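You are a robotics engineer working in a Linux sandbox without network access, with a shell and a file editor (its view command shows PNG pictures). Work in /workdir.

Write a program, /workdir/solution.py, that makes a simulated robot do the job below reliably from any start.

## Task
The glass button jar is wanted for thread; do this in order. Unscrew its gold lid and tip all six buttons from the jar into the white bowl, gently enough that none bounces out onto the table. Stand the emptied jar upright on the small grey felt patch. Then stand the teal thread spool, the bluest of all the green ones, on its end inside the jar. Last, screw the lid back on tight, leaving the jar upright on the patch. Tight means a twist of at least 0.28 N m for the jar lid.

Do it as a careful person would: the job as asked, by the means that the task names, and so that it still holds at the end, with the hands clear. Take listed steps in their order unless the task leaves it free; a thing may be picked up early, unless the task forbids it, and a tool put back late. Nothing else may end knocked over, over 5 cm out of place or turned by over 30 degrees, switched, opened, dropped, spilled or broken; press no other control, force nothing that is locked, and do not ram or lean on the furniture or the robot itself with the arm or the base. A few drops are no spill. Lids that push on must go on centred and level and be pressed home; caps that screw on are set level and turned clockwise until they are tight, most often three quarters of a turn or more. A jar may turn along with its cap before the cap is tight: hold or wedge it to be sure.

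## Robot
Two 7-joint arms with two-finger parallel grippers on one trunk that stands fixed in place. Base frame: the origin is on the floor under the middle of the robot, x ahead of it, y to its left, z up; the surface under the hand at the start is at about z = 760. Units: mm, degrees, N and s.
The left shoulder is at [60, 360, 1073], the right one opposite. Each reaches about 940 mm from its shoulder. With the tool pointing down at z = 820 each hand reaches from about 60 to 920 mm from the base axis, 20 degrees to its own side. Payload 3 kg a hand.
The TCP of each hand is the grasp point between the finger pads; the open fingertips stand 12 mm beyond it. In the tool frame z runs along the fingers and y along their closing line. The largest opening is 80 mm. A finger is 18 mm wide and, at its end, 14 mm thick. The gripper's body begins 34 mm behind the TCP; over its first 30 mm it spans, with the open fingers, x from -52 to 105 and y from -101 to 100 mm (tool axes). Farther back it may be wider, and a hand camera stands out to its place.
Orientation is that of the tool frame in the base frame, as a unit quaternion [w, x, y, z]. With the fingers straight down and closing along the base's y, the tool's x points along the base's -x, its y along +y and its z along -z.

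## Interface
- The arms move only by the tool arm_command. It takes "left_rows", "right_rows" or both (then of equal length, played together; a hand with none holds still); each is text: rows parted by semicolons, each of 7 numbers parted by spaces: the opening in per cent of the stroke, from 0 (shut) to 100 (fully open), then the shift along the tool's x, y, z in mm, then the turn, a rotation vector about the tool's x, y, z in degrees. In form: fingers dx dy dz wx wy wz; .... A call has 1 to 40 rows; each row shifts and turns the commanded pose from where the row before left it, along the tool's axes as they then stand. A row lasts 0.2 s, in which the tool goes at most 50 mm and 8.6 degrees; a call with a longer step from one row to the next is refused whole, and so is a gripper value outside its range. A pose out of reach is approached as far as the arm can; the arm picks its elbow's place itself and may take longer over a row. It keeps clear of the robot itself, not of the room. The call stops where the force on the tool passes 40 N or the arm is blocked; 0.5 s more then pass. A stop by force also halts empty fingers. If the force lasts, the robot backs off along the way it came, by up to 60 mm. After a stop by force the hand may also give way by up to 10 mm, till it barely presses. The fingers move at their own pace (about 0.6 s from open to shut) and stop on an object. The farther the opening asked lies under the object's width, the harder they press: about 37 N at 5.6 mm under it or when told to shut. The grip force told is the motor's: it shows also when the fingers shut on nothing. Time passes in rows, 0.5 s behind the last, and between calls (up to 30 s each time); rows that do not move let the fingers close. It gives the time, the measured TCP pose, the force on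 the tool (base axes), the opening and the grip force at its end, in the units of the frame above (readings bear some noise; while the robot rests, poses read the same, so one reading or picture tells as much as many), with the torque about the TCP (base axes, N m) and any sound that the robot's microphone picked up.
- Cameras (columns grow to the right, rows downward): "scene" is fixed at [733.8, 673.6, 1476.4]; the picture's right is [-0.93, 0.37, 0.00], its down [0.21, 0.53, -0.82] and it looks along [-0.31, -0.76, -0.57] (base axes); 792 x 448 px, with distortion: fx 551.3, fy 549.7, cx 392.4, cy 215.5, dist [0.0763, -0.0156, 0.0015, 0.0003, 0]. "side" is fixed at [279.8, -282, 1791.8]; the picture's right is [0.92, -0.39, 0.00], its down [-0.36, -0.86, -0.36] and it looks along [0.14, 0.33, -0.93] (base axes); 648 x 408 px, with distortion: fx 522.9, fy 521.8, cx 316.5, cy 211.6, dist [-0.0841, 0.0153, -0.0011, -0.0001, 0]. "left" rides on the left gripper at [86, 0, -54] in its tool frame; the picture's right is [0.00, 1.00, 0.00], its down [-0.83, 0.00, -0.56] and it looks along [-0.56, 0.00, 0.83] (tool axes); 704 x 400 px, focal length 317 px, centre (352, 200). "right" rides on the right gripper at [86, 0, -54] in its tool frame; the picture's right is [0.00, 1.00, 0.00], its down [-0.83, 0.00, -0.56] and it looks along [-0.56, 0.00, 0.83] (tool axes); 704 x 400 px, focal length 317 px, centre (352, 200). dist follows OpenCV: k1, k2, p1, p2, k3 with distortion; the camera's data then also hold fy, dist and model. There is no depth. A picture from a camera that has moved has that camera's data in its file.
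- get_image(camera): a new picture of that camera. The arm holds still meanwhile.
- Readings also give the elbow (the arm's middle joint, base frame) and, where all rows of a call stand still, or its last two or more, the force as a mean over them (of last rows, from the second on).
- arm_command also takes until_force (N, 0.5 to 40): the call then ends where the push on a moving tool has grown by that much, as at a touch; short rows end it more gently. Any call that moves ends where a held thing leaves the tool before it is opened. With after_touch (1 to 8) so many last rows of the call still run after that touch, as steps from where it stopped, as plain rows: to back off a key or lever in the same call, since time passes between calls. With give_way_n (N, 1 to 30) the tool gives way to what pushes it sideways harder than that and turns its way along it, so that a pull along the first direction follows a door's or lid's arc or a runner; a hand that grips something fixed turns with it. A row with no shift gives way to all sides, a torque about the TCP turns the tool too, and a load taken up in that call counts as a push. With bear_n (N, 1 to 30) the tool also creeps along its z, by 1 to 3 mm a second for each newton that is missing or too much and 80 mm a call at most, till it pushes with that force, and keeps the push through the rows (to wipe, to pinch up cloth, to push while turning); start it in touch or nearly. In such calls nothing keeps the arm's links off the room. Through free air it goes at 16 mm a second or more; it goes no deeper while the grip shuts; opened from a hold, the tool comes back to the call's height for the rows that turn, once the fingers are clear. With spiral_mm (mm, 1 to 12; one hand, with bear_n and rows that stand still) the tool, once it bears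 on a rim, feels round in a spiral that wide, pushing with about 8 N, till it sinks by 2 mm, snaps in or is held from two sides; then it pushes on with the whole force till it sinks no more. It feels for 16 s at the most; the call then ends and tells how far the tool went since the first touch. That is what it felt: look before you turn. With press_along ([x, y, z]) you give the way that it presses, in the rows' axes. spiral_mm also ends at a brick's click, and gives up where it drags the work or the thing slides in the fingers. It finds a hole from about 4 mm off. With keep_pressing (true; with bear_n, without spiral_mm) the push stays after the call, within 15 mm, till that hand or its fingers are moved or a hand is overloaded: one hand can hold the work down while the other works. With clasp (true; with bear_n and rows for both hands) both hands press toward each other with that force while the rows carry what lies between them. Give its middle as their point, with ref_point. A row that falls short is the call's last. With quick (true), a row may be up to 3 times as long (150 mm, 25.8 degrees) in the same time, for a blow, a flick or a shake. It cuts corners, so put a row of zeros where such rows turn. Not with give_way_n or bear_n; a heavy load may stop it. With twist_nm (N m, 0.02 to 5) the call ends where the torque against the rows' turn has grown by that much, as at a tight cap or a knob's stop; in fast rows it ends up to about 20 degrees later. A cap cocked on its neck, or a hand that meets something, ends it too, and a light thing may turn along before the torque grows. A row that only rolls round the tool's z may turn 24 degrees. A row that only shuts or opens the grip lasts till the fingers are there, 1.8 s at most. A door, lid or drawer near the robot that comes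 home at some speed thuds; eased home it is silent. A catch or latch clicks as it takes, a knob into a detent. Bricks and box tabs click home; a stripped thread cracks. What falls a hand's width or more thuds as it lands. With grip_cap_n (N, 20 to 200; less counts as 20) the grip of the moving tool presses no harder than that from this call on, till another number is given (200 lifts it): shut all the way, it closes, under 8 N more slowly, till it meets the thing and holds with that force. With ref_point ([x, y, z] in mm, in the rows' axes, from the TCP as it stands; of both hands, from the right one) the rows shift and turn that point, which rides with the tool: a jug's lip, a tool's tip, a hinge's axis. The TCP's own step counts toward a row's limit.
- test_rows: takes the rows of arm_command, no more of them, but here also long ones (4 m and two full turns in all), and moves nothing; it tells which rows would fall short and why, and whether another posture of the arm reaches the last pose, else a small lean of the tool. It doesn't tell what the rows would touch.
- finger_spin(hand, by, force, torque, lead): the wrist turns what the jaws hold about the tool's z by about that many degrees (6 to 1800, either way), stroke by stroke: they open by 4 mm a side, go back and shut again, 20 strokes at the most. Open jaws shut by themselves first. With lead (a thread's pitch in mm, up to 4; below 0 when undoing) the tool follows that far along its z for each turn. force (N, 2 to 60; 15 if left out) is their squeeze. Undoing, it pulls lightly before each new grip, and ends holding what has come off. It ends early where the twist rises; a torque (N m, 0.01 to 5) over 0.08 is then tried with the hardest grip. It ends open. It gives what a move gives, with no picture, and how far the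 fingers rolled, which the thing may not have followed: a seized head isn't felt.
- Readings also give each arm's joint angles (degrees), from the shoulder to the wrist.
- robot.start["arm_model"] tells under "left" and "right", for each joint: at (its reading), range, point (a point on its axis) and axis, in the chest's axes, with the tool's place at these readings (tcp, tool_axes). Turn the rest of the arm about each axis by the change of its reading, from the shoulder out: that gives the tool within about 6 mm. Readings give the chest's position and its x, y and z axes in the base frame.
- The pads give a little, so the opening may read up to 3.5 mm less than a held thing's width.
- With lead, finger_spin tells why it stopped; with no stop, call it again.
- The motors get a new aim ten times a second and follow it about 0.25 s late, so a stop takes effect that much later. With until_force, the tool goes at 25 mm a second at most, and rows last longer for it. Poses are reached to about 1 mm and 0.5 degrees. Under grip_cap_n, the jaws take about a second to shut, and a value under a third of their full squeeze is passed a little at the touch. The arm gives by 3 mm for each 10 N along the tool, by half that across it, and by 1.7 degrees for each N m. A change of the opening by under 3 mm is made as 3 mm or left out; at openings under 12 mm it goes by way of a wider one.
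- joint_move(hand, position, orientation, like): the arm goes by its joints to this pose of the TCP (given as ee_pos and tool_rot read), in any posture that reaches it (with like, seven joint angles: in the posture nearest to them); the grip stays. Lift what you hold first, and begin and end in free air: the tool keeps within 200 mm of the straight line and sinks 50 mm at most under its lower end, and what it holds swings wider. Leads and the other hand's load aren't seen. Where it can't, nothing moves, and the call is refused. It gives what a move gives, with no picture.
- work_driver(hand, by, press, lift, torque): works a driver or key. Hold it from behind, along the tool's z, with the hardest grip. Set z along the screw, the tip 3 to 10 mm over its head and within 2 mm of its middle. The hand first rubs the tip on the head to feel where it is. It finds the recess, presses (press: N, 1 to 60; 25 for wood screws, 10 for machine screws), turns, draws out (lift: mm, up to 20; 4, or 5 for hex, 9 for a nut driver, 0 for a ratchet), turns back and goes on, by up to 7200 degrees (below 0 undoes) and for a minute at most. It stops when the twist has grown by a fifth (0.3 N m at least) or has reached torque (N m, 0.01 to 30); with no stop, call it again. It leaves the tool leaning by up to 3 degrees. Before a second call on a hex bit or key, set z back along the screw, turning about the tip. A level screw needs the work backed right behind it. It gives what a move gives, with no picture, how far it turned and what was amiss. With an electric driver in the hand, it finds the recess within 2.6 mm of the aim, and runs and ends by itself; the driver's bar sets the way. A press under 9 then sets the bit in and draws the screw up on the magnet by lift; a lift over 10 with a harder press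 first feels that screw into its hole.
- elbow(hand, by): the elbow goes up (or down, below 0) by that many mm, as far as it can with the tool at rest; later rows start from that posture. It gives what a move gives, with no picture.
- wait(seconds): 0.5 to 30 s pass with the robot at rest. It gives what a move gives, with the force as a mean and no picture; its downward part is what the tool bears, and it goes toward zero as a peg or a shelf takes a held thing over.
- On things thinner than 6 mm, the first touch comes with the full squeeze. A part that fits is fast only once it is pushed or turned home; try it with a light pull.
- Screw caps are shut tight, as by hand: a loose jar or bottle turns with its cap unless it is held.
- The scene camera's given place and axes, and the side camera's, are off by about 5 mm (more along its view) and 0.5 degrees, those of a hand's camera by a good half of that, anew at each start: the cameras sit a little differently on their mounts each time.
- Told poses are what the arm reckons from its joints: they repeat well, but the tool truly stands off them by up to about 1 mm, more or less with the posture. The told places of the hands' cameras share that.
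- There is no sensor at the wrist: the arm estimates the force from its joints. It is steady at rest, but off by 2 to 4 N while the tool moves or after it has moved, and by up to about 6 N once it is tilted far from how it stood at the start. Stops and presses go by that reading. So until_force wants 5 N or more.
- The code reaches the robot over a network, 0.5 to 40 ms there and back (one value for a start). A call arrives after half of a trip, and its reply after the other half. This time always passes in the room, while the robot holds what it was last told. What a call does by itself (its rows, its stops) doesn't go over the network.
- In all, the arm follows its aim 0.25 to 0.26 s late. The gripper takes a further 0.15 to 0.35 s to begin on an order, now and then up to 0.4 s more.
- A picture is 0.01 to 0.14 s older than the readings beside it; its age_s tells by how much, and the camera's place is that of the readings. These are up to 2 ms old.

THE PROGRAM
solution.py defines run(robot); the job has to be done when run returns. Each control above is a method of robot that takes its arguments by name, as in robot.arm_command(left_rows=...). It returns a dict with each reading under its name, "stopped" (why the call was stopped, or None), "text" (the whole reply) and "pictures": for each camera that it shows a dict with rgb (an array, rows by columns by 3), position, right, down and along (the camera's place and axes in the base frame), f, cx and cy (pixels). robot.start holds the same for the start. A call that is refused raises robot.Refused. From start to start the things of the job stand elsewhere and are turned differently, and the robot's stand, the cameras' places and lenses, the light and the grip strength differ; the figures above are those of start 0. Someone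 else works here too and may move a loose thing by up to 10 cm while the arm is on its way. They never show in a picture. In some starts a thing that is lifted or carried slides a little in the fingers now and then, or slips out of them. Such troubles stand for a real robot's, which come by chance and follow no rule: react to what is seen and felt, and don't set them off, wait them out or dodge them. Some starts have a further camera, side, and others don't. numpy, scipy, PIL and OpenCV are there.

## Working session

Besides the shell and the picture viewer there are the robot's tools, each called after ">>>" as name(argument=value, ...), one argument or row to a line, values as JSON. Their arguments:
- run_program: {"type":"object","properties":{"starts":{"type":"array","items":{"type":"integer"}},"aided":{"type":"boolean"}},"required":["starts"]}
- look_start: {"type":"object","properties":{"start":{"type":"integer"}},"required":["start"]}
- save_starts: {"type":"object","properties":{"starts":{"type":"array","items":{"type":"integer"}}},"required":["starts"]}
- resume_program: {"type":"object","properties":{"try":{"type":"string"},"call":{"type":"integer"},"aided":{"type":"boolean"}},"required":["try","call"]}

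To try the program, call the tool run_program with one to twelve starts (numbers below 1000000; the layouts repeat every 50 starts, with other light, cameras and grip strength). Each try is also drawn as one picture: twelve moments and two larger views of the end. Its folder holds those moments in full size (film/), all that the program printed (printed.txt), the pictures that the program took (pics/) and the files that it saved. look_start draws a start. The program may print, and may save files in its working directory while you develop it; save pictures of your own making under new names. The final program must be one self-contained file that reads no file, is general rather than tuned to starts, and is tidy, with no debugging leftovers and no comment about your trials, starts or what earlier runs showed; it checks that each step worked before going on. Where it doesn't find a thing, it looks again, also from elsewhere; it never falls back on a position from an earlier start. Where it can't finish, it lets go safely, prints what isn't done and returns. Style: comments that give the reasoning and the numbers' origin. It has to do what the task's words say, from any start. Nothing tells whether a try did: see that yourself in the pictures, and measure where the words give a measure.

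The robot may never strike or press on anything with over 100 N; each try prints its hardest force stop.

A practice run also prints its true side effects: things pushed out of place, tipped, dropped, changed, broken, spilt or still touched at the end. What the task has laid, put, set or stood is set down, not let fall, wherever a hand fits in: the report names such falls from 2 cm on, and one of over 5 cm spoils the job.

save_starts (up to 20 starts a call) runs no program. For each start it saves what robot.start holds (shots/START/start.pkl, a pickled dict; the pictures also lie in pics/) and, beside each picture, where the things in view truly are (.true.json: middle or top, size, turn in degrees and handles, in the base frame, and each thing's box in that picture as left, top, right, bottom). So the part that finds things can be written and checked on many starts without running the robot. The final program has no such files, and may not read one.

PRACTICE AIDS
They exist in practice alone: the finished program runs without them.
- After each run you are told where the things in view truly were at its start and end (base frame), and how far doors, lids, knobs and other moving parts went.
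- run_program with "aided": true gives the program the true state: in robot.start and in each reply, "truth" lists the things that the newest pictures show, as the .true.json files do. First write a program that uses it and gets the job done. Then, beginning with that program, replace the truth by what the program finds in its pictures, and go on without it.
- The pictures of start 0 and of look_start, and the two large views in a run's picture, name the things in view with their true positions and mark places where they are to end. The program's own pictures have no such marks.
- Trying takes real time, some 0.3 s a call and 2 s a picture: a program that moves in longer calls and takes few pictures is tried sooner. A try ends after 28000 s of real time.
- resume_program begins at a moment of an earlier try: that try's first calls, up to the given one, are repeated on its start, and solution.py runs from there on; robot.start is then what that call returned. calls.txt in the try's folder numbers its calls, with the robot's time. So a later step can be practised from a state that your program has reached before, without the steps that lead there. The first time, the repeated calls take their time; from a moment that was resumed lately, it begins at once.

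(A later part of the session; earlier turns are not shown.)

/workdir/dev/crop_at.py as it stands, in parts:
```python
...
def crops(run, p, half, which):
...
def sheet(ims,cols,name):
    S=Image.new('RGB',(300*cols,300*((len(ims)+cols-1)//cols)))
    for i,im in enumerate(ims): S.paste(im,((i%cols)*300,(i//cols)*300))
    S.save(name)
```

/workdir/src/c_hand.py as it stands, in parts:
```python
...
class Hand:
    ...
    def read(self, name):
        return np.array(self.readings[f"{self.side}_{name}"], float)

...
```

>>> run_program(
  starts=[400,401,402,403,404,405,406,407,408,409],
  aided=false,
)

```text
start 400: the program ran to its end; ended at 491 s after 328 calls; force stops 0; side effects: none; picture: runs/098_start400/film.png
truly, at the start (base frame, mm): button jar middle [430.0, 71.0, 809.0], turned -178.0 degrees; damping bowl middle [607.0, -220.0, 786.0], turned -13.0 degrees; button middle [416.0, 70.0, 766.0], turned -178.0 degrees; button middle [437.0, 59.0, 766.0], turned -138.0 degrees; button middle [436.0, 83.0, 766.0], turned -98.0 degrees; button middle [424.0, 59.0, 769.0], turned -58.0 degrees; button middle [444.0, 71.0, 769.0], turned -18.0 degrees; button middle [423.0, 83.0, 769.0], turned 22.0 degrees; felt patch middle [375.0, 200.0, 761.0], turned -65.0 degrees; thread spool middle [858.0, 39.0, 778.0], turned 31.0 degrees; handwheel middle [805.0, 481.0, 975.0], turned to -0.0 degrees (shut 0.0, open 360.0); stitch length dial middle [744.0, 551.0, 978.0], turned to -20.0 degrees (shut -60.0, open 60.0); bobbin winder shaft middle [795.0, 540.0, 1039.0], turned to 0.0 degrees (shut 0.0, open 360.0); snap press lever middle [862.0, -310.0, 1070.0], turned to -0.0 degrees (shut 0.0, open 32.0); bobbin winder lever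 middle [787.0, 592.0, 1043.0], slid to 0.0 (shut 0.0, open 20.0); stitch pattern dial middle [744.0, 551.0, 895.0], turned to -60.0 degrees (shut -60.0, open 60.0)
truly, at the end (base frame, mm): button jar middle [374.0, 199.0, 812.0], turned 106.0 degrees; damping bowl middle [607.0, -220.0, 786.0], turned -13.0 degrees; button middle [621.0, -229.0, 772.0], turned -5.0 degrees; button middle [606.0, -203.0, 776.0], turned 14.0 degrees; button middle [624.0, -204.0, 772.0], turned 87.0 degrees; button middle [602.0, -216.0, 769.0], turned -96.0 degrees; button middle [602.0, -207.0, 772.0], turned 25.0 degrees; felt patch middle [374.0, 202.0, 761.0], turned -65.0 degrees; thread spool middle [374.0, 199.0, 795.0], turned 150.0 degrees; jar lid middle [374.0, 199.0, 857.0], turned -80.0 degrees
truly, parts that move: handwheel turns from 0 (shut) to 360 (open) degrees: -0 at the start, -0 to -0 on the way, -0 at the end; stitch length dial turns from -60 (shut) to 60 (open) degrees: -20 at the start, -20 to -20 on the way, -20 at the end; bobbin winder shaft turns from 0 (shut) to 360 (open) degrees: 0 at the start, 0 to 0 on the way, 0 at the end; snap press lever turns from 0 (shut) to 32 (open) degrees: -0 at the start, -0 to -0 on the way, -0 at the end; bobbin winder lever slides from 0 (shut) to 20 (open) mm: 0 at the start, 0 to 0 on the way, 0 at the end; stitch pattern dial turns from -60 (shut) to 60 (open) degrees: -60 at the start, -60 to -60 on the way, -60 at the end; lint roller drum turns from 0 (shut) to 360 (open) degrees: 0 at the start, 0 to 0 on the way, 0 at the end
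The lid is tightened to about 0.83 N m.
Done.

start 401: the program ran to its end; ended at 477 s after 326 calls; force stops 0; side effects: none; picture: runs/098_start401/film.png
truly, at the start (base frame, mm): button jar middle [339.0, -18.0, 809.0], turned -24.0 degrees; damping bowl middle [372.0, -281.0, 786.0], turned 147.0 degrees; button middle [350.0, -10.0, 769.0], turned 96.0 degrees; button middle [326.0, -13.0, 769.0], turned 136.0 degrees; felt patch middle [336.0, 448.0, 761.0], turned 133.0 degrees; thread spool middle [758.0, 139.0, 778.0], turned 31.0 degrees; snap press lever middle [762.0, -210.0, 1070.0], turned to -0.0 degrees (shut 0.0, open 32.0); press ram middle [822.0, -210.0, 922.0], slid to -0.0 (shut 0.0, open 39.0); sticky tape roll middle [692.0, -283.0, 805.0], turned -8.0 degrees; tape dispenser middle [670.0, -280.0, 787.0], turned -8.0 degrees; tailors chalk middle [552.0, -269.0, 763.0], turned -70.0 degrees; snap fastener middle [691.0, -143.0, 766.0], turned -90.0 degrees; snap fastener middle [720.0, -149.0, 766.0], turned -90.0 degrees; snap tray middle [710.0, -125.0, 767.0], turned -94.0 degrees; snap fastener middle [698.0, -101.0, 766.0], turned -90.0 degrees; snap fastener middle [721.0, -119.0, 766.0], turned -90.0 degrees
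truly, at the end (base frame, mm): button jar middle [339.0, 449.0, 812.0], turned 113.0 degrees; damping bowl middle [372.0, -281.0, 786.0], turned 147.0 degrees; button middle [354.0, -277.0, 772.0], turned 170.0 degrees; button middle [366.0, -258.0, 772.0], turned -98.0 degrees; button middle [371.0, -299.0, 769.0], turned 86.0 degrees; button middle [391.0, -292.0, 772.0], turned 162.0 degrees; button middle [383.0, -271.0, 769.0], turned -136.0 degrees; button middle [354.0, -283.0, 769.0], turned 64.0 degrees; felt patch middle [335.0, 450.0, 761.0], turned 133.0 degrees; thread spool middle [338.0, 450.0, 795.0], turned -127.0 degrees; jar lid middle [339.0, 449.0, 857.0], turned -157.0 degrees; stitch length dial middle [644.0, 651.0, 978.0], turned to -20.0 degrees (shut -60.0, open 60.0); bobbin winder shaft middle [695.0, 640.0, 1039.0], turned to 0.0 degrees (shut 0.0, open 360.0); bobbin winder lever middle [687.0, 692.0, 1043.0], slid to 0.0 (shut 0.0, open 20.0); handwheel middle [705.0, 581.0, 975.0], turned to -0.0 degrees (shut 0.0, open 360.0)
truly, parts that move: snap press lever turns from 0 (shut) to 32 (open) degrees: -0 at the start, -0 to -0 on the way, -0 at the end; press ram slides from 0 (shut) to 39 (open) mm: -0 at the start, -0 to -0 on the way, -0 at the end; handwheel turns from 0 (shut) to 360 (open) degrees: -0 at the start, -0 to -0 on the way, -0 at the end; bobbin winder shaft turns from 0 (shut) to 360 (open) degrees: 0 at the start, 0 to 0 on the way, 0 at the end; lint roller drum turns from 0 (shut) to 360 (open) degrees: 0 at the start, 0 to 0 on the way, 0 at the end; stitch length dial turns from -60 (shut) to 60 (open) degrees: -20 at the start, -20 to -20 on the way, -20 at the end; bobbin winder lever slides from 0 (shut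) to 20 (open) mm: 0 at the start, 0 to 0 on the way, 0 at the end; power switch slides from 0 (shut) to 22 (open) mm: 0 at the start, 0 to 0 on the way, 0 at the end
The lid is tightened to about 0.66 N m.
Done.

start 402: the program ran to its end; ended at 477 s after 327 calls; force stops 0; side effects: none; picture: runs/098_start402/film.png
truly, at the start (base frame, mm): button jar middle [370.0, -19.0, 809.0], turned 5.0 degrees; damping bowl middle [351.0, -218.0, 786.0], turned -48.0 degrees; button middle [362.0, -8.0, 766.0], turned 45.0 degrees; button middle [376.0, -7.0, 769.0], turned 125.0 degrees; button middle [356.0, -20.0, 769.0], turned 165.0 degrees; felt patch middle [268.0, 169.0, 761.0], turned 119.0 degrees; thread spool middle [708.0, 139.0, 778.0], turned 31.0 degrees; snap press lever middle [712.0, -210.0, 1070.0], turned to -0.0 degrees (shut 0.0, open 32.0); forest green thread spool middle [551.0, 194.0, 775.0], turned 33.0 degrees; forest green thread spool middle [578.0, 208.0, 775.0], turned 33.0 degrees; taped bottle green thread spool middle [586.0, 136.0, 777.0], turned 34.0 degrees; taped forest green thread spool middle [604.0, 226.0, 776.0], turned 33.0 degrees; taped bottle green thread spool middle [559.0, 116.0, 777.0], turned 34.0 degrees; taped jade green thread spool middle [614.0, 156.0, 777.0], turned 34.0 degrees; moss green thread spool middle [518.0, 278.0, 775.0], turned 34.0 degrees; forest green thread spool middle [546.0, 295.0, 775.0], turned 33.0 degrees
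truly, at the end (base frame, mm): button jar middle [269.0, 172.0, 812.0], turned 29.0 degrees; damping bowl middle [351.0, -218.0, 786.0], turned -48.0 degrees; button middle [350.0, -199.0, 772.0], turned 94.0 degrees; button middle [342.0, -211.0, 769.0], turned 160.0 degrees; button middle [351.0, -237.0, 769.0], turned 29.0 degrees; button middle [369.0, -212.0, 769.0], turned 38.0 degrees; button middle [362.0, -234.0, 772.0], turned 47.0 degrees; button middle [370.0, -226.0, 774.0], turned 58.0 degrees; felt patch middle [270.0, 168.0, 761.0], turned 119.0 degrees; thread spool middle [268.0, 173.0, 795.0], turned 134.0 degrees; stitch length dial middle [594.0, 651.0, 978.0], turned to -20.0 degrees (shut -60.0, open 60.0); handwheel middle [655.0, 581.0, 975.0], turned to -0.0 degrees (shut 0.0, open 360.0); stitch pattern dial middle [594.0, 651.0, 895.0], turned to -60.0 degrees (shut -60.0, open 60.0); linen square middle [504.0, -573.0, 773.0], its own corners [[370.0, -452.0, 773.0], [378.0, -689.0, 774.0], [621.0, -686.0, 773.0], [614.0, -449.0, 774.0]], 100% lying open; jar lid middle [269.0, 172.0, 857.0], turned 85.0 degrees; pressing mat middle [500.0, -570.0, 766.0], turned -89.0 degrees
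truly, parts that move: snap press lever turns from 0 (shut) to 32 (open) degrees: -0 at the start, -0 to -0 on the way, -0 at the end; press ram slides from 0 (shut) to 39 (open) mm: -0 at the start, -0 to -0 on the way, -0 at the end; handwheel turns from 0 (shut) to 360 (open) degrees: -0 at the start, -0 to -0 on the way, -0 at the end; bobbin winder shaft turns from 0 (shut) to 360 (open) degrees: 0 at the start, 0 to 0 on the way, 0 at the end; lint roller drum turns from 0 (shut) to 360 (open) degrees: 0 at the start, 0 to 0 on the way, 0 at the end; stitch pattern dial turns from -60 (shut) to 60 (open) degrees: -60 at the start, -60 to -60 on the way, -60 at the end; stitch length dial turns from -60 (shut) to 60 (open) degrees: -20 at the start, -20 to -20 on the way, -20 at the end
The lid is tightened to about 0.68 N m.
Done.

start 403: the program ran to its end; ended at 472 s after 318 calls; force stops 0; side effects: none; picture: runs/098_start403/film.png
truly, at the start (base frame, mm): button jar middle [282.0, -119.0, 809.0], turned 161.0 degrees; damping bowl middle [445.0, -102.0, 786.0], turned 37.0 degrees; button middle [269.0, -115.0, 766.0], turned 161.0 degrees; button middle [285.0, -133.0, 766.0], turned -159.0 degrees; button middle [292.0, -110.0, 766.0], turned -119.0 degrees; button middle [272.0, -128.0, 769.0], turned -79.0 degrees; button middle [295.0, -124.0, 769.0], turned -39.0 degrees; button middle [279.0, -106.0, 769.0], turned 1.0 degrees; felt patch middle [356.0, 311.0, 761.0], turned -160.0 degrees; thread spool middle [758.0, 139.0, 778.0], turned 31.0 degrees; snap press lever middle [762.0, -210.0, 1070.0], turned to -0.0 degrees (shut 0.0, open 32.0); moss green thread spool middle [568.0, 278.0, 775.0], turned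 34.0 degrees; press ram middle [822.0, -210.0, 922.0], slid to -0.0 (shut 0.0, open 39.0); forest green thread spool middle [596.0, 295.0, 775.0], turned 33.0 degrees; forest green thread spool middle [601.0, 194.0, 775.0], turned 33.0 degrees; forest green thread spool middle [628.0, 208.0, 775.0], turned 33.0 degrees
truly, at the end (base frame, mm): button jar middle [354.0, 309.0, 812.0], turned -120.0 degrees; damping bowl middle [445.0, -102.0, 786.0], turned 37.0 degrees; button middle [462.0, -106.0, 769.0], turned -170.0 degrees; button middle [462.0, -117.0, 776.0], turned -42.0 degrees; button middle [460.0, -115.0, 772.0], turned -67.0 degrees; button middle [430.0, -112.0, 769.0], turned -152.0 degrees; button middle [449.0, -92.0, 772.0], turned -84.0 degrees; button middle [437.0, -87.0, 769.0], turned -24.0 degrees; felt patch middle [357.0, 313.0, 761.0], turned -160.0 degrees; thread spool middle [353.0, 310.0, 795.0], turned -145.0 degrees; jar lid middle [354.0, 309.0, 857.0], turned -16.0 degrees; stitch length dial middle [644.0, 651.0, 978.0], turned to -20.0 degrees (shut -60.0, open 60.0); bobbin winder shaft middle [695.0, 640.0, 1039.0], turned to 0.0 degrees (shut 0.0, open 360.0); bobbin winder lever middle [687.0, 692.0, 1043.0], slid to 0.0 (shut 0.0, open 20.0); handwheel middle [705.0, 581.0, 975.0], turned to -0.0 degrees (shut 0.0, open 360.0)
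truly, parts that move: snap press lever turns from 0 (shut) to 32 (open) degrees: -0 at the start, -0 to -0 on the way, -0 at the end; press ram slides from 0 (shut) to 39 (open) mm: -0 at the start, -0 to -0 on the way, -0 at the end; handwheel turns from 0 (shut) to 360 (open) degrees: -0 at the start, -0 to -0 on the way, -0 at the end; stitch length dial turns from -60 (shut) to 60 (open) degrees: -20 at the start, -20 to -20 on the way, -20 at the end; stitch pattern dial turns from -60 (shut) to 60 (open) degrees: -60 at the start, -60 to -60 on the way, -60 at the end; lint roller drum turns from 0 (shut) to 360 (open) degrees: 0 at the start, 0 to 0 on the way, 0 at the end; bobbin winder shaft turns from 0 (shut) to 360 (open) degrees: 0 at the start, 0 to 0 on the way, 0 at the end; bobbin winder lever slides from 0 (shut) to 20 (open) mm: 0 at the start, 0 to 0 on the way, 0 at the end
The lid is tightened to about 0.67 N m.
Done.

start 404: the program ran to its end; ended at 494 s after 313 calls; force stops 0; side effects: none; picture: runs/098_start404/film.png
truly, at the start (base frame, mm): button jar middle [403.0, 240.0, 809.0], turned -97.0 degrees; damping bowl middle [387.0, -303.0, 786.0], turned 130.0 degrees; button middle [401.0, 226.0, 766.0], turned -97.0 degrees; button middle [414.0, 232.0, 769.0], turned 23.0 degrees; button middle [405.0, 254.0, 769.0], turned 63.0 degrees; button middle [390.0, 235.0, 769.0], turned 103.0 degrees; felt patch middle [503.0, 224.0, 761.0], turned 145.0 degrees; thread spool middle [808.0, 139.0, 778.0], turned 31.0 degrees; stitch length dial middle [694.0, 651.0, 978.0], turned to -20.0 degrees (shut -60.0, open 60.0); snap press lever middle [812.0, -210.0, 1070.0], turned to -0.0 degrees (shut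 0.0, open 32.0); handwheel middle [755.0, 581.0, 975.0], turned to -0.0 degrees (shut 0.0, open 360.0); stitch pattern dial middle [694.0, 651.0, 895.0], turned to -60.0 degrees (shut -60.0, open 60.0); jar lid middle [403.0, 240.0, 854.0], turned -97.0 degrees; lint roller middle [669.0, 396.0, 785.0], turned 1.0 degrees; felt patch middle [620.0, 485.0, 761.0], turned -85.0 degrees; leaf green thread spool middle [690.0, 69.0, 777.0], turned 33.0 degrees
truly, at the end (base frame, mm): button jar middle [501.0, 226.0, 812.0], turned -128.0 degrees; damping bowl middle [387.0, -303.0, 786.0], turned 130.0 degrees; button middle [371.0, -295.0, 769.0], turned 156.0 degrees; button middle [387.0, -313.0, 773.0], turned -112.0 degrees; button middle [405.0, -301.0, 769.0], turned 138.0 degrees; button middle [385.0, -321.0, 773.0], turned 71.0 degrees; button middle [410.0, -323.0, 774.0], turned 96.0 degrees; button middle [377.0, -328.0, 773.0], turned 117.0 degrees; felt patch middle [507.0, 225.0, 761.0], turned 145.0 degrees; thread spool middle [503.0, 224.0, 795.0], turned 174.0 degrees; jar lid middle [501.0, 226.0, 857.0], turned 32.0 degrees
truly, parts that move: stitch length dial turns from -60 (shut) to 60 (open) degrees: -20 at the start, -20 to -20 on the way, -20 at the end; snap press lever turns from 0 (shut) to 32 (open) degrees: -0 at the start, -0 to -0 on the way, -0 at the end; handwheel turns from 0 (shut) to 360 (open) degrees: -0 at the start, -0 to -0 on the way, -0 at the end; stitch pattern dial turns from -60 (shut) to 60 (open) degrees: -60 at the start, -60 to -60 on the way, -60 at the end; press ram slides from 0 (shut) to 39 (open) mm: -0 at the start, -0 to -0 on the way, -0 at the end; lint roller drum turns from 0 (shut) to 360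 (open) degrees: 0 at the start, 0 to 0 on the way, 0 at the end
The lid is tightened to about 0.94 N m.
Done.

start 405: the program ran to its end; ended at 499 s after 341 calls; force stops 0; side effects: none; picture: runs/098_start405/film.png
truly, at the start (base frame, mm): button jar middle [519.0, -11.0, 809.0], turned 168.0 degrees; damping bowl middle [385.0, -235.0, 786.0], turned 14.0 degrees; button middle [528.0, -1.0, 766.0], turned -112.0 degrees; button middle [510.0, -21.0, 769.0], turned -72.0 degrees; button middle [533.0, -14.0, 769.0], turned -32.0 degrees; button middle [515.0, 2.0, 769.0], turned 8.0 degrees; felt patch middle [338.0, 270.0, 761.0], turned 176.0 degrees; thread spool middle [758.0, 89.0, 778.0], turned 31.0 degrees; snap press lever middle [762.0, -260.0, 1070.0], turned to -0.0 degrees (shut 0.0, open 32.0); press ram middle [822.0, -260.0, 922.0], slid to -0.0 (shut 0.0, open 39.0); jar lid middle [519.0, -11.0, 854.0], turned 168.0 degrees; moss green thread spool middle [568.0, 228.0, 775.0], turned 34.0 degrees; forest green thread spool middle [601.0, 144.0, 775.0], turned 33.0 degrees; forest green thread spool middle [596.0, 245.0, 775.0], turned 33.0 degrees; forest green thread spool middle [628.0, 158.0, 775.0], turned 33.0 degrees; taped bottle green thread spool middle [609.0, 66.0, 777.0], turned 34.0 degrees
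truly, at the end (base frame, mm): button jar middle [333.0, 272.0, 812.0], turned -166.0 degrees; damping bowl middle [385.0, -235.0, 786.0], turned 14.0 degrees; button middle [388.0, -222.0, 769.0], turned -21.0 degrees; button middle [399.0, -240.0, 771.0], turned -175.0 degrees; button middle [380.0, -228.0, 772.0], turned -161.0 degrees; button middle [401.0, -259.0, 774.0], turned -95.0 degrees; button middle [371.0, -220.0, 775.0], turned -83.0 degrees; button middle [378.0, -252.0, 769.0], turned -13.0 degrees; felt patch middle [337.0, 272.0, 761.0], turned 176.0 degrees; thread spool middle [333.0, 271.0, 795.0], turned 154.0 degrees; jar lid middle [333.0, 272.0, 857.0], turned -14.0 degrees; stitch length dial middle [644.0, 601.0, 978.0], turned to -20.0 degrees (shut -60.0, open 60.0); bobbin winder shaft middle [695.0, 590.0, 1039.0], turned to 0.0 degrees (shut 0.0, open 360.0); bobbin winder lever middle [687.0, 642.0, 1043.0], slid to 0.0 (shut 0.0, open 20.0); stitch pattern dial middle [644.0, 601.0, 895.0], turned to -60.0 degrees (shut -60.0, open 60.0); handwheel middle [705.0, 531.0, 975.0], turned to -0.0 degrees (shut 0.0, open 360.0)
truly, parts that move: snap press lever turns from 0 (shut) to 32 (open) degrees: -0 at the start, -0 to -0 on the way, -0 at the end; press ram slides from 0 (shut) to 39 (open) mm: -0 at the start, -0 to -0 on the way, -0 at the end; stitch length dial turns from -60 (shut) to 60 (open) degrees: -20 at the start, -20 to -20 on the way, -20 at the end; handwheel turns from 0 (shut) to 360 (open) degrees: -0 at the start, -0 to -0 on the way, -0 at the end; bobbin winder shaft turns from 0 (shut) to 360 (open) degrees: 0 at the start, 0 to 0 on the way, 0 at the end; lint roller drum turns from 0 (shut) to 360 (open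) degrees: 0 at the start, 0 to 0 on the way, 0 at the end; bobbin winder lever slides from 0 (shut) to 20 (open) mm: 0 at the start, 0 to 0 on the way, 0 at the end; stitch pattern dial turns from -60 (shut) to 60 (open) degrees: -60 at the start, -60 to -60 on the way, -60 at the end
The lid is tightened to about 0.65 N m.
Done.

start 406: the program ran to its end; ended at 487 s after 326 calls; force stops 0; side effects: none; picture: runs/098_start406/film.png
truly, at the start (base frame, mm): button jar middle [335.0, 39.0, 809.0], turned 37.0 degrees; damping bowl middle [583.0, -92.0, 786.0], turned 72.0 degrees; button middle [346.0, 47.0, 766.0], turned 37.0 degrees; button middle [337.0, 25.0, 766.0], turned 117.0 degrees; button middle [333.0, 53.0, 769.0], turned 157.0 degrees; felt patch middle [452.0, 230.0, 761.0], turned -32.0 degrees; thread spool middle [758.0, 189.0, 778.0], turned 31.0 degrees; snap press lever middle [762.0, -160.0, 1070.0], turned to -0.0 degrees (shut 0.0, open 32.0); press ram middle [822.0, -160.0, 922.0], slid to -0.0 (shut 0.0, open 39.0); sticky tape roll middle [692.0, -233.0, 805.0], turned -8.0 degrees; handwheel middle [705.0, 631.0, 975.0], turned to -0.0 degrees (shut 0.0, open 360.0); jar lid middle [335.0, 39.0, 854.0], turned 37.0 degrees; snap fastener middle [691.0, -93.0, 766.0], turned -90.0 degrees; tape dispenser middle [670.0, -230.0, 787.0], turned -8.0 degrees; tailors chalk middle [552.0, -219.0, 763.0], turned -70.0 degrees; snap fastener middle [698.0, -51.0, 766.0], turned -90.0 degrees
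truly, at the end (base frame, mm): button jar middle [449.0, 230.0, 812.0], turned 56.0 degrees; damping bowl middle [583.0, -92.0, 786.0], turned 72.0 degrees; button middle [602.0, -88.0, 773.0], turned 38.0 degrees; button middle [581.0, -94.0, 772.0], turned 83.0 degrees; button middle [598.0, -105.0, 774.0], turned -159.0 degrees; button middle [585.0, -111.0, 769.0], turned 169.0 degrees; button middle [594.0, -82.0, 769.0], turned 119.0 degrees; button middle [571.0, -91.0, 769.0], turned -75.0 degrees; felt patch middle [452.0, 231.0, 761.0], turned -32.0 degrees; thread spool middle [450.0, 230.0, 795.0], turned 124.0 degrees; jar lid middle [449.0, 230.0, 857.0], turned -125.0 degrees; stitch length dial middle [644.0, 701.0, 978.0], turned to -20.0 degrees (shut -60.0, open 60.0)
truly, parts that move: snap press lever turns from 0 (shut) to 32 (open) degrees: -0 at the start, -0 to -0 on the way, -0 at the end; press ram slides from 0 (shut) to 39 (open) mm: -0 at the start, -0 to -0 on the way, -0 at the end; handwheel turns from 0 (shut) to 360 (open) degrees: -0 at the start, -0 to -0 on the way, -0 at the end; stitch length dial turns from -60 (shut) to 60 (open) degrees: -20 at the start, -20 to -20 on the way, -20 at the end; lint roller drum turns from 0 (shut) to 360 (open) degrees: 0 at the start, 0 to 0 on the way, 0 at the end
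The lid is tightened to about 0.60 N m.
Done.

start 407: the program ran to its end; ended at 501 s after 345 calls; force stops 0; side effects: none; picture: runs/098_start407/film.png
truly, at the start (base frame, mm): button jar middle [313.0, 164.0, 809.0], turned -114.0 degrees; damping bowl middle [486.0, -316.0, 786.0], turned -138.0 degrees; button middle [327.0, 165.0, 766.0], turned -74.0 degrees; button middle [305.0, 175.0, 766.0], turned -34.0 degrees; button middle [321.0, 153.0, 769.0], turned 6.0 degrees; button middle [319.0, 177.0, 769.0], turned 46.0 degrees; felt patch middle [448.0, 341.0, 761.0], turned -130.0 degrees; thread spool middle [808.0, 139.0, 778.0], turned 31.0 degrees; bobbin winder shaft middle [745.0, 640.0, 1039.0], turned to 0.0 degrees (shut 0.0, open 360.0); stitch length dial middle [694.0, 651.0, 978.0], turned to -20.0 degrees (shut -60.0, open 60.0); handwheel middle [755.0, 581.0, 975.0], turned to -0.0 degrees (shut 0.0, open 360.0); jar lid middle [313.0, 164.0, 854.0], turned -114.0 degrees; bobbin winder lever middle [737.0, 692.0, 1043.0], slid to 0.0 (shut 0.0, open 20.0); stitch pattern dial middle [694.0, 651.0, 895.0], turned to -60.0 degrees (shut -60.0, open 60.0); lint roller middle [669.0, 396.0, 785.0], turned 1.0 degrees; speed slider middle [695.0, 800.0, 983.0], slid to 0.0 (shut 0.0, open 40.0)
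truly, at the end (base frame, mm): button jar middle [444.0, 343.0, 812.0], turned -104.0 degrees; damping bowl middle [486.0, -316.0, 786.0], turned -138.0 degrees; button middle [495.0, -326.0, 769.0], turned -21.0 degrees; button middle [470.0, -336.0, 773.0], turned -37.0 degrees; button middle [478.0, -298.0, 769.0], turned -58.0 degrees; button middle [484.0, -319.0, 772.0], turned -50.0 degrees; button middle [483.0, -299.0, 774.0], turned 62.0 degrees; button middle [513.0, -335.0, 776.0], turned 12.0 degrees; felt patch middle [450.0, 345.0, 761.0], turned -130.0 degrees; thread spool middle [441.0, 343.0, 795.0], turned -32.0 degrees; jar lid middle [444.0, 343.0, 857.0], turned 46.0 degrees
truly, parts that move: bobbin winder shaft turns from 0 (shut) to 360 (open) degrees: 0 at the start, 0 to 0 on the way, 0 at the end; stitch length dial turns from -60 (shut) to 60 (open) degrees: -20 at the start, -20 to -20 on the way, -20 at the end; handwheel turns from 0 (shut) to 360 (open) degrees: -0 at the start, -0 to -0 on the way, -0 at the end; bobbin winder lever slides from 0 (shut) to 20 (open) mm: 0 at the start, 0 to 0 on the way, 0 at the end; stitch pattern dial turns from -60 (shut) to 60 (open) degrees: -60 at the start, -60 to -60 on the way, -60 at the end; speed slider slides from 0 (shut) to 40 (open) mm: 0 at the start, 0 to 0 on the way, 0 at the end; snap press lever turns from 0 (shut) to 32 (open) degrees: -0 at the start, -0 to -0 on the way, -0 at the end; lint roller drum turns from 0 (shut) to 360 (open) degrees: 0 at the start, 0 to 0 on the way, 0 at the end
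While standing the spool in the jar: the left arm was stopped: stopped (left hand): the held thing left the tool; the commanded pose is now the measured one
The lid is tightened to about 0.66 N m.
Done.

start 408: the program ran to its end; ended at 536 s after 347 calls; force stops 0; side effects: none; picture: runs/098_start408/film.png
truly, at the start (base frame, mm): button jar middle [466.0, 87.0, 809.0], turned 123.0 degrees; damping bowl middle [372.0, -220.0, 786.0], turned 168.0 degrees; button middle [458.0, 98.0, 766.0], turned 123.0 degrees; button middle [460.0, 75.0, 766.0], turned 163.0 degrees; button middle [480.0, 88.0, 766.0], turned -157.0 degrees; button middle [452.0, 86.0, 769.0], turned -117.0 degrees; button middle [474.0, 75.0, 769.0], turned -77.0 degrees; button middle [472.0, 99.0, 769.0], turned -37.0 degrees; felt patch middle [416.0, 345.0, 761.0], turned -1.0 degrees; thread spool middle [808.0, 139.0, 778.0], turned 31.0 degrees; snap press lever middle [812.0, -210.0, 1070.0], turned to -0.0 degrees (shut 0.0, open 32.0); jar lid middle [466.0, 87.0, 854.0], turned 123.0 degrees; moss green thread spool middle [618.0, 278.0, 775.0], turned 34.0 degrees; lint roller middle [669.0, 396.0, 785.0], turned 1.0 degrees; forest green thread spool middle [646.0, 295.0, 775.0], turned 33.0 degrees; handwheel middle [755.0, 581.0, 975.0], turned to -0.0 degrees (shut 0.0, open 360.0)
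truly, at the end (base frame, mm): button jar middle [418.0, 345.0, 812.0], turned -139.0 degrees; damping bowl middle [372.0, -220.0, 786.0], turned 168.0 degrees; button middle [362.0, -203.0, 772.0], turned -12.0 degrees; button middle [370.0, -216.0, 771.0], turned -53.0 degrees; button middle [388.0, -204.0, 772.0], turned -155.0 degrees; button middle [384.0, -233.0, 769.0], turned 163.0 degrees; button middle [361.0, -235.0, 769.0], turned 94.0 degrees; button middle [383.0, -236.0, 772.0], turned -69.0 degrees; felt patch middle [417.0, 345.0, 761.0], turned -1.0 degrees; thread spool middle [417.0, 355.0, 795.0], turned -169.0 degrees; jar lid middle [418.0, 345.0, 857.0], turned 40.0 degrees
truly, parts that move: snap press lever turns from 0 (shut) to 32 (open) degrees: -0 at the start, -0 to -0 on the way, -0 at the end; handwheel turns from 0 (shut) to 360 (open) degrees: -0 at the start, -0 to -0 on the way, -0 at the end; press ram slides from 0 (shut) to 39 (open) mm: -0 at the start, -0 to -0 on the way, -0 at the end; power switch slides from 0 (shut) to 22 (open) mm: 0 at the start, 0 to 0 on the way, 0 at the end; stitch pattern dial turns from -60 (shut) to 60 (open) degrees: -60 at the start, -60 to -60 on the way, -60 at the end; stitch length dial turns from -60 (shut) to 60 (open) degrees: -20 at the start, -20 to -20 on the way, -20 at the end; lint roller drum turns from 0 (shut) to 360 (open) degrees: 0 at the start, 0 to 0 on the way, 0 at the end
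The lid is tightened to about 0.62 N m.
Done.

start 409: the program ran to its end; ended at 487 s after 324 calls; force stops 0; side effects: none; picture: runs/098_start409/film.png
truly, at the start (base frame, mm): button jar middle [297.0, 55.0, 809.0], turned -135.0 degrees; damping bowl middle [406.0, -236.0, 786.0], turned 43.0 degrees; button middle [287.0, 45.0, 766.0], turned -135.0 degrees; button middle [310.0, 51.0, 766.0], turned -95.0 degrees; button middle [293.0, 68.0, 766.0], turned -55.0 degrees; button middle [301.0, 42.0, 769.0], turned -15.0 degrees; button middle [307.0, 65.0, 769.0], turned 25.0 degrees; button middle [284.0, 58.0, 769.0], turned 65.0 degrees; felt patch middle [377.0, 398.0, 761.0], turned -38.0 degrees; thread spool middle [758.0, 89.0, 778.0], turned 31.0 degrees; snap press lever middle [762.0, -260.0, 1070.0], turned to -0.0 degrees (shut 0.0, open 32.0); handwheel middle [705.0, 531.0, 975.0], turned to -0.0 degrees (shut 0.0, open 360.0); bobbin winder shaft middle [695.0, 590.0, 1039.0], turned to 0.0 degrees (shut 0.0, open 360.0); stitch length dial middle [644.0, 601.0, 978.0], turned to -20.0 degrees (shut -60.0, open 60.0); lint roller middle [619.0, 346.0, 785.0], turned 1.0 degrees; bobbin winder lever middle [687.0, 642.0, 1043.0], slid to 0.0 (shut 0.0, open 20.0)
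truly, at the end (base frame, mm): button jar middle [375.0, 397.0, 812.0], turned -17.0 degrees; damping bowl middle [406.0, -236.0, 786.0], turned 43.0 degrees; button middle [389.0, -240.0, 769.0], turned 172.0 degrees; button middle [393.0, -240.0, 773.0], turned -159.0 degrees; button middle [424.0, -230.0, 771.0], turned -25.0 degrees; button middle [424.0, -255.0, 773.0], turned -171.0 degrees; button middle [402.0, -258.0, 772.0], turned 131.0 degrees; button middle [410.0, -238.0, 769.0], turned 105.0 degrees; felt patch middle [377.0, 398.0, 761.0], turned -38.0 degrees; thread spool middle [375.0, 396.0, 795.0], turned -147.0 degrees; jar lid middle [375.0, 397.0, 857.0], turned 48.0 degrees; stitch length dial middle [644.0, 601.0, 978.0], turned to -20.0 degrees (shut -60.0, open 60.0); bobbin winder shaft middle [695.0, 590.0, 1039.0], turned to 0.0 degrees (shut 0.0, open 360.0); bobbin winder lever middle [687.0, 642.0, 1043.0], slid to 0.0 (shut 0.0, open 20.0); stitch pattern dial middle [644.0, 601.0, 895.0], turned to -60.0 degrees (shut -60.0, open 60.0)
truly, parts that move: snap press lever turns from 0 (shut) to 32 (open) degrees: -0 at the start, -0 to -0 on the way, -0 at the end; handwheel turns from 0 (shut) to 360 (open) degrees: -0 at the start, -0 to -0 on the way, -0 at the end; bobbin winder shaft turns from 0 (shut) to 360 (open) degrees: 0 at the start, 0 to 0 on the way, 0 at the end; stitch length dial turns from -60 (shut) to 60 (open) degrees: -20 at the start, -20 to -20 on the way, -20 at the end; bobbin winder lever slides from 0 (shut) to 20 (open) mm: 0 at the start, 0 to 0 on the way, 0 at the end; press ram slides from 0 (shut) to 39 (open) mm: -0 at the start, -0 to -0 on the way, -0 at the end; stitch pattern dial turns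 from -60 (shut) to 60 (open) degrees: -60 at the start, -60 to -60 on the way, -60 at the end; power switch slides from 0 (shut) to 22 (open) mm: 0 at the start, 0 to 0 on the way, 0 at the end
The lid is tightened to about 0.62 N m.
Done.
```

```bash
cd /workdir && cat dev/crop_at.py && ls runs | tail -15 && cmp solution.py dev/solution_097.py && echo same
```

```text
"""crop_at.py out  run:x,y,z,half,from,to,n ... : crops round a world point from the nearest hand pictures."""
import sys, json, glob, os, numpy as np
from PIL import Image, ImageDraw
def crops(run, p, half, which):
    out=[]
    for f in sorted(glob.glob(f'runs/{run}/pics/*_left.json')+glob.glob(f'runs/{run}/pics/*_right.json')):
        c=json.load(open(f)); d=np.array(p)-c['position']; z=d@c['along']
        if z<50: continue
        u=c['cx']+c['f']*(d@c['right'])/z; v=c['cy']+c['f']*(d@c['down'])/z; r=c['f']*half/z
        if not(r*0.5<u<704-r*0.5 and r*0.5<v<400-r*0.5): continue
        im=Image.open(f[:-5]+'.png').crop((int(u-r),int(v-r),int(u+r),int(v+r))).resize((300,300),Image.BICUBIC)
        ImageDraw.Draw(im).text((3,3),run[-2:]+' '+os.path.basename(f)[:-5],fill=(255,0,0))
        out.append((int(os.path.basename(f)[:3]),np.degrees(np.arccos(-d[2]/np.linalg.norm(d))),z,im))
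    return which(out)
def sheet(ims,cols,name):
    S=Image.new('RGB',(300*cols,300*((len(ims)+cols-1)//cols)))
    for i,im in enumerate(ims): S.paste(im,((i%cols)*300,(i//cols)*300))
    S.save(name)
093_start311
094_start308
095_start308
096_start209
097_start209
098_start400
098_start401
098_start402
098_start403
098_start404
098_start405
098_start406
098_start407
098_start408
098_start409
same
```

```bash
cd /workdir && cat > /tmp/chk.py <<'EOF'
exec(open('dev/crop_at.py').read())
a=crops('098_start400',(607,-220,775),70,lambda o:o)
print([(n,round(s),round(z)) for n,s,z,_ in a])
b=crops('098_start408',(418,345,830),55,lambda o:o)
print([(n,round(s),round(z)) for n,s,z,_ in b])
EOF
python3 /tmp/chk.py; cat runs/098_start400/printed.txt; echo; cat runs/098_start408/printed.txt; ls runs/098_start408
```

```text
[(0, 15, 369), (3, 50, 523), (5, 52, 525), (9, 32, 524), (11, 32, 524), (14, 51, 498), (20, 29, 499), (22, 29, 499), (25, 45, 687), (27, 47, 689), (31, 32, 690), (33, 31, 690), (54, 27, 328), (102, 67, 336), (161, 36, 190), (190, 28, 329), (294, 71, 410), (309, 71, 410)]
[(3, 18, 421), (5, 15, 421), (14, 15, 348), (16, 10, 348), (25, 20, 518), (27, 19, 517), (51, 38, 223), (104, 71, 342), (162, 38, 223), (179, 16, 222), (181, 13, 198), (183, 0, 183), (188, 16, 219), (190, 13, 200), (192, 13, 200), (194, 0, 229), (243, 53, 254), (246, 53, 254), (257, 26, 199), (259, 0, 229), (261, 13, 199), (268, 41, 184), (270, 57, 145), (273, 49, 119), (296, 13, 198), (298, 0, 230), (300, 13, 198), (302, 13, 198), (304, 1, 230), (306, 13, 198), (315, 82, 236), (324, 44, 168), (330, 41, 184), (332, 57, 145), (334, 48, 118), (339, 44, 168), (342, 32, 89), (345, 32, 89), (347, 32, 89), (377, 32, 89), (389, 16, 222), (391, 13, 198)]
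The lid is tightened to about 0.83 N m.
Done.

The lid is tightened to about 0.62 N m.
Done.
calls.txt
film
film.png
pics
printed.txt
solution.py
```

```bash
cd /workdir && cat > /tmp/chk.py <<'EOF'
exec(open('dev/crop_at.py').read())
a=crops('098_start400',(607,-220,775),70,lambda o:[x[3] for x in o if x[0] in (161,190,54)])
b=crops('098_start408',(418,345,830),55,lambda o:[x[3] for x in o if x[0] in (257,259,261,296,298,300,302,304,306)])
sheet(a+b,4,'/tmp/chk1.png')
EOF
python3 /tmp/chk.py
```

```text
(no output)
```

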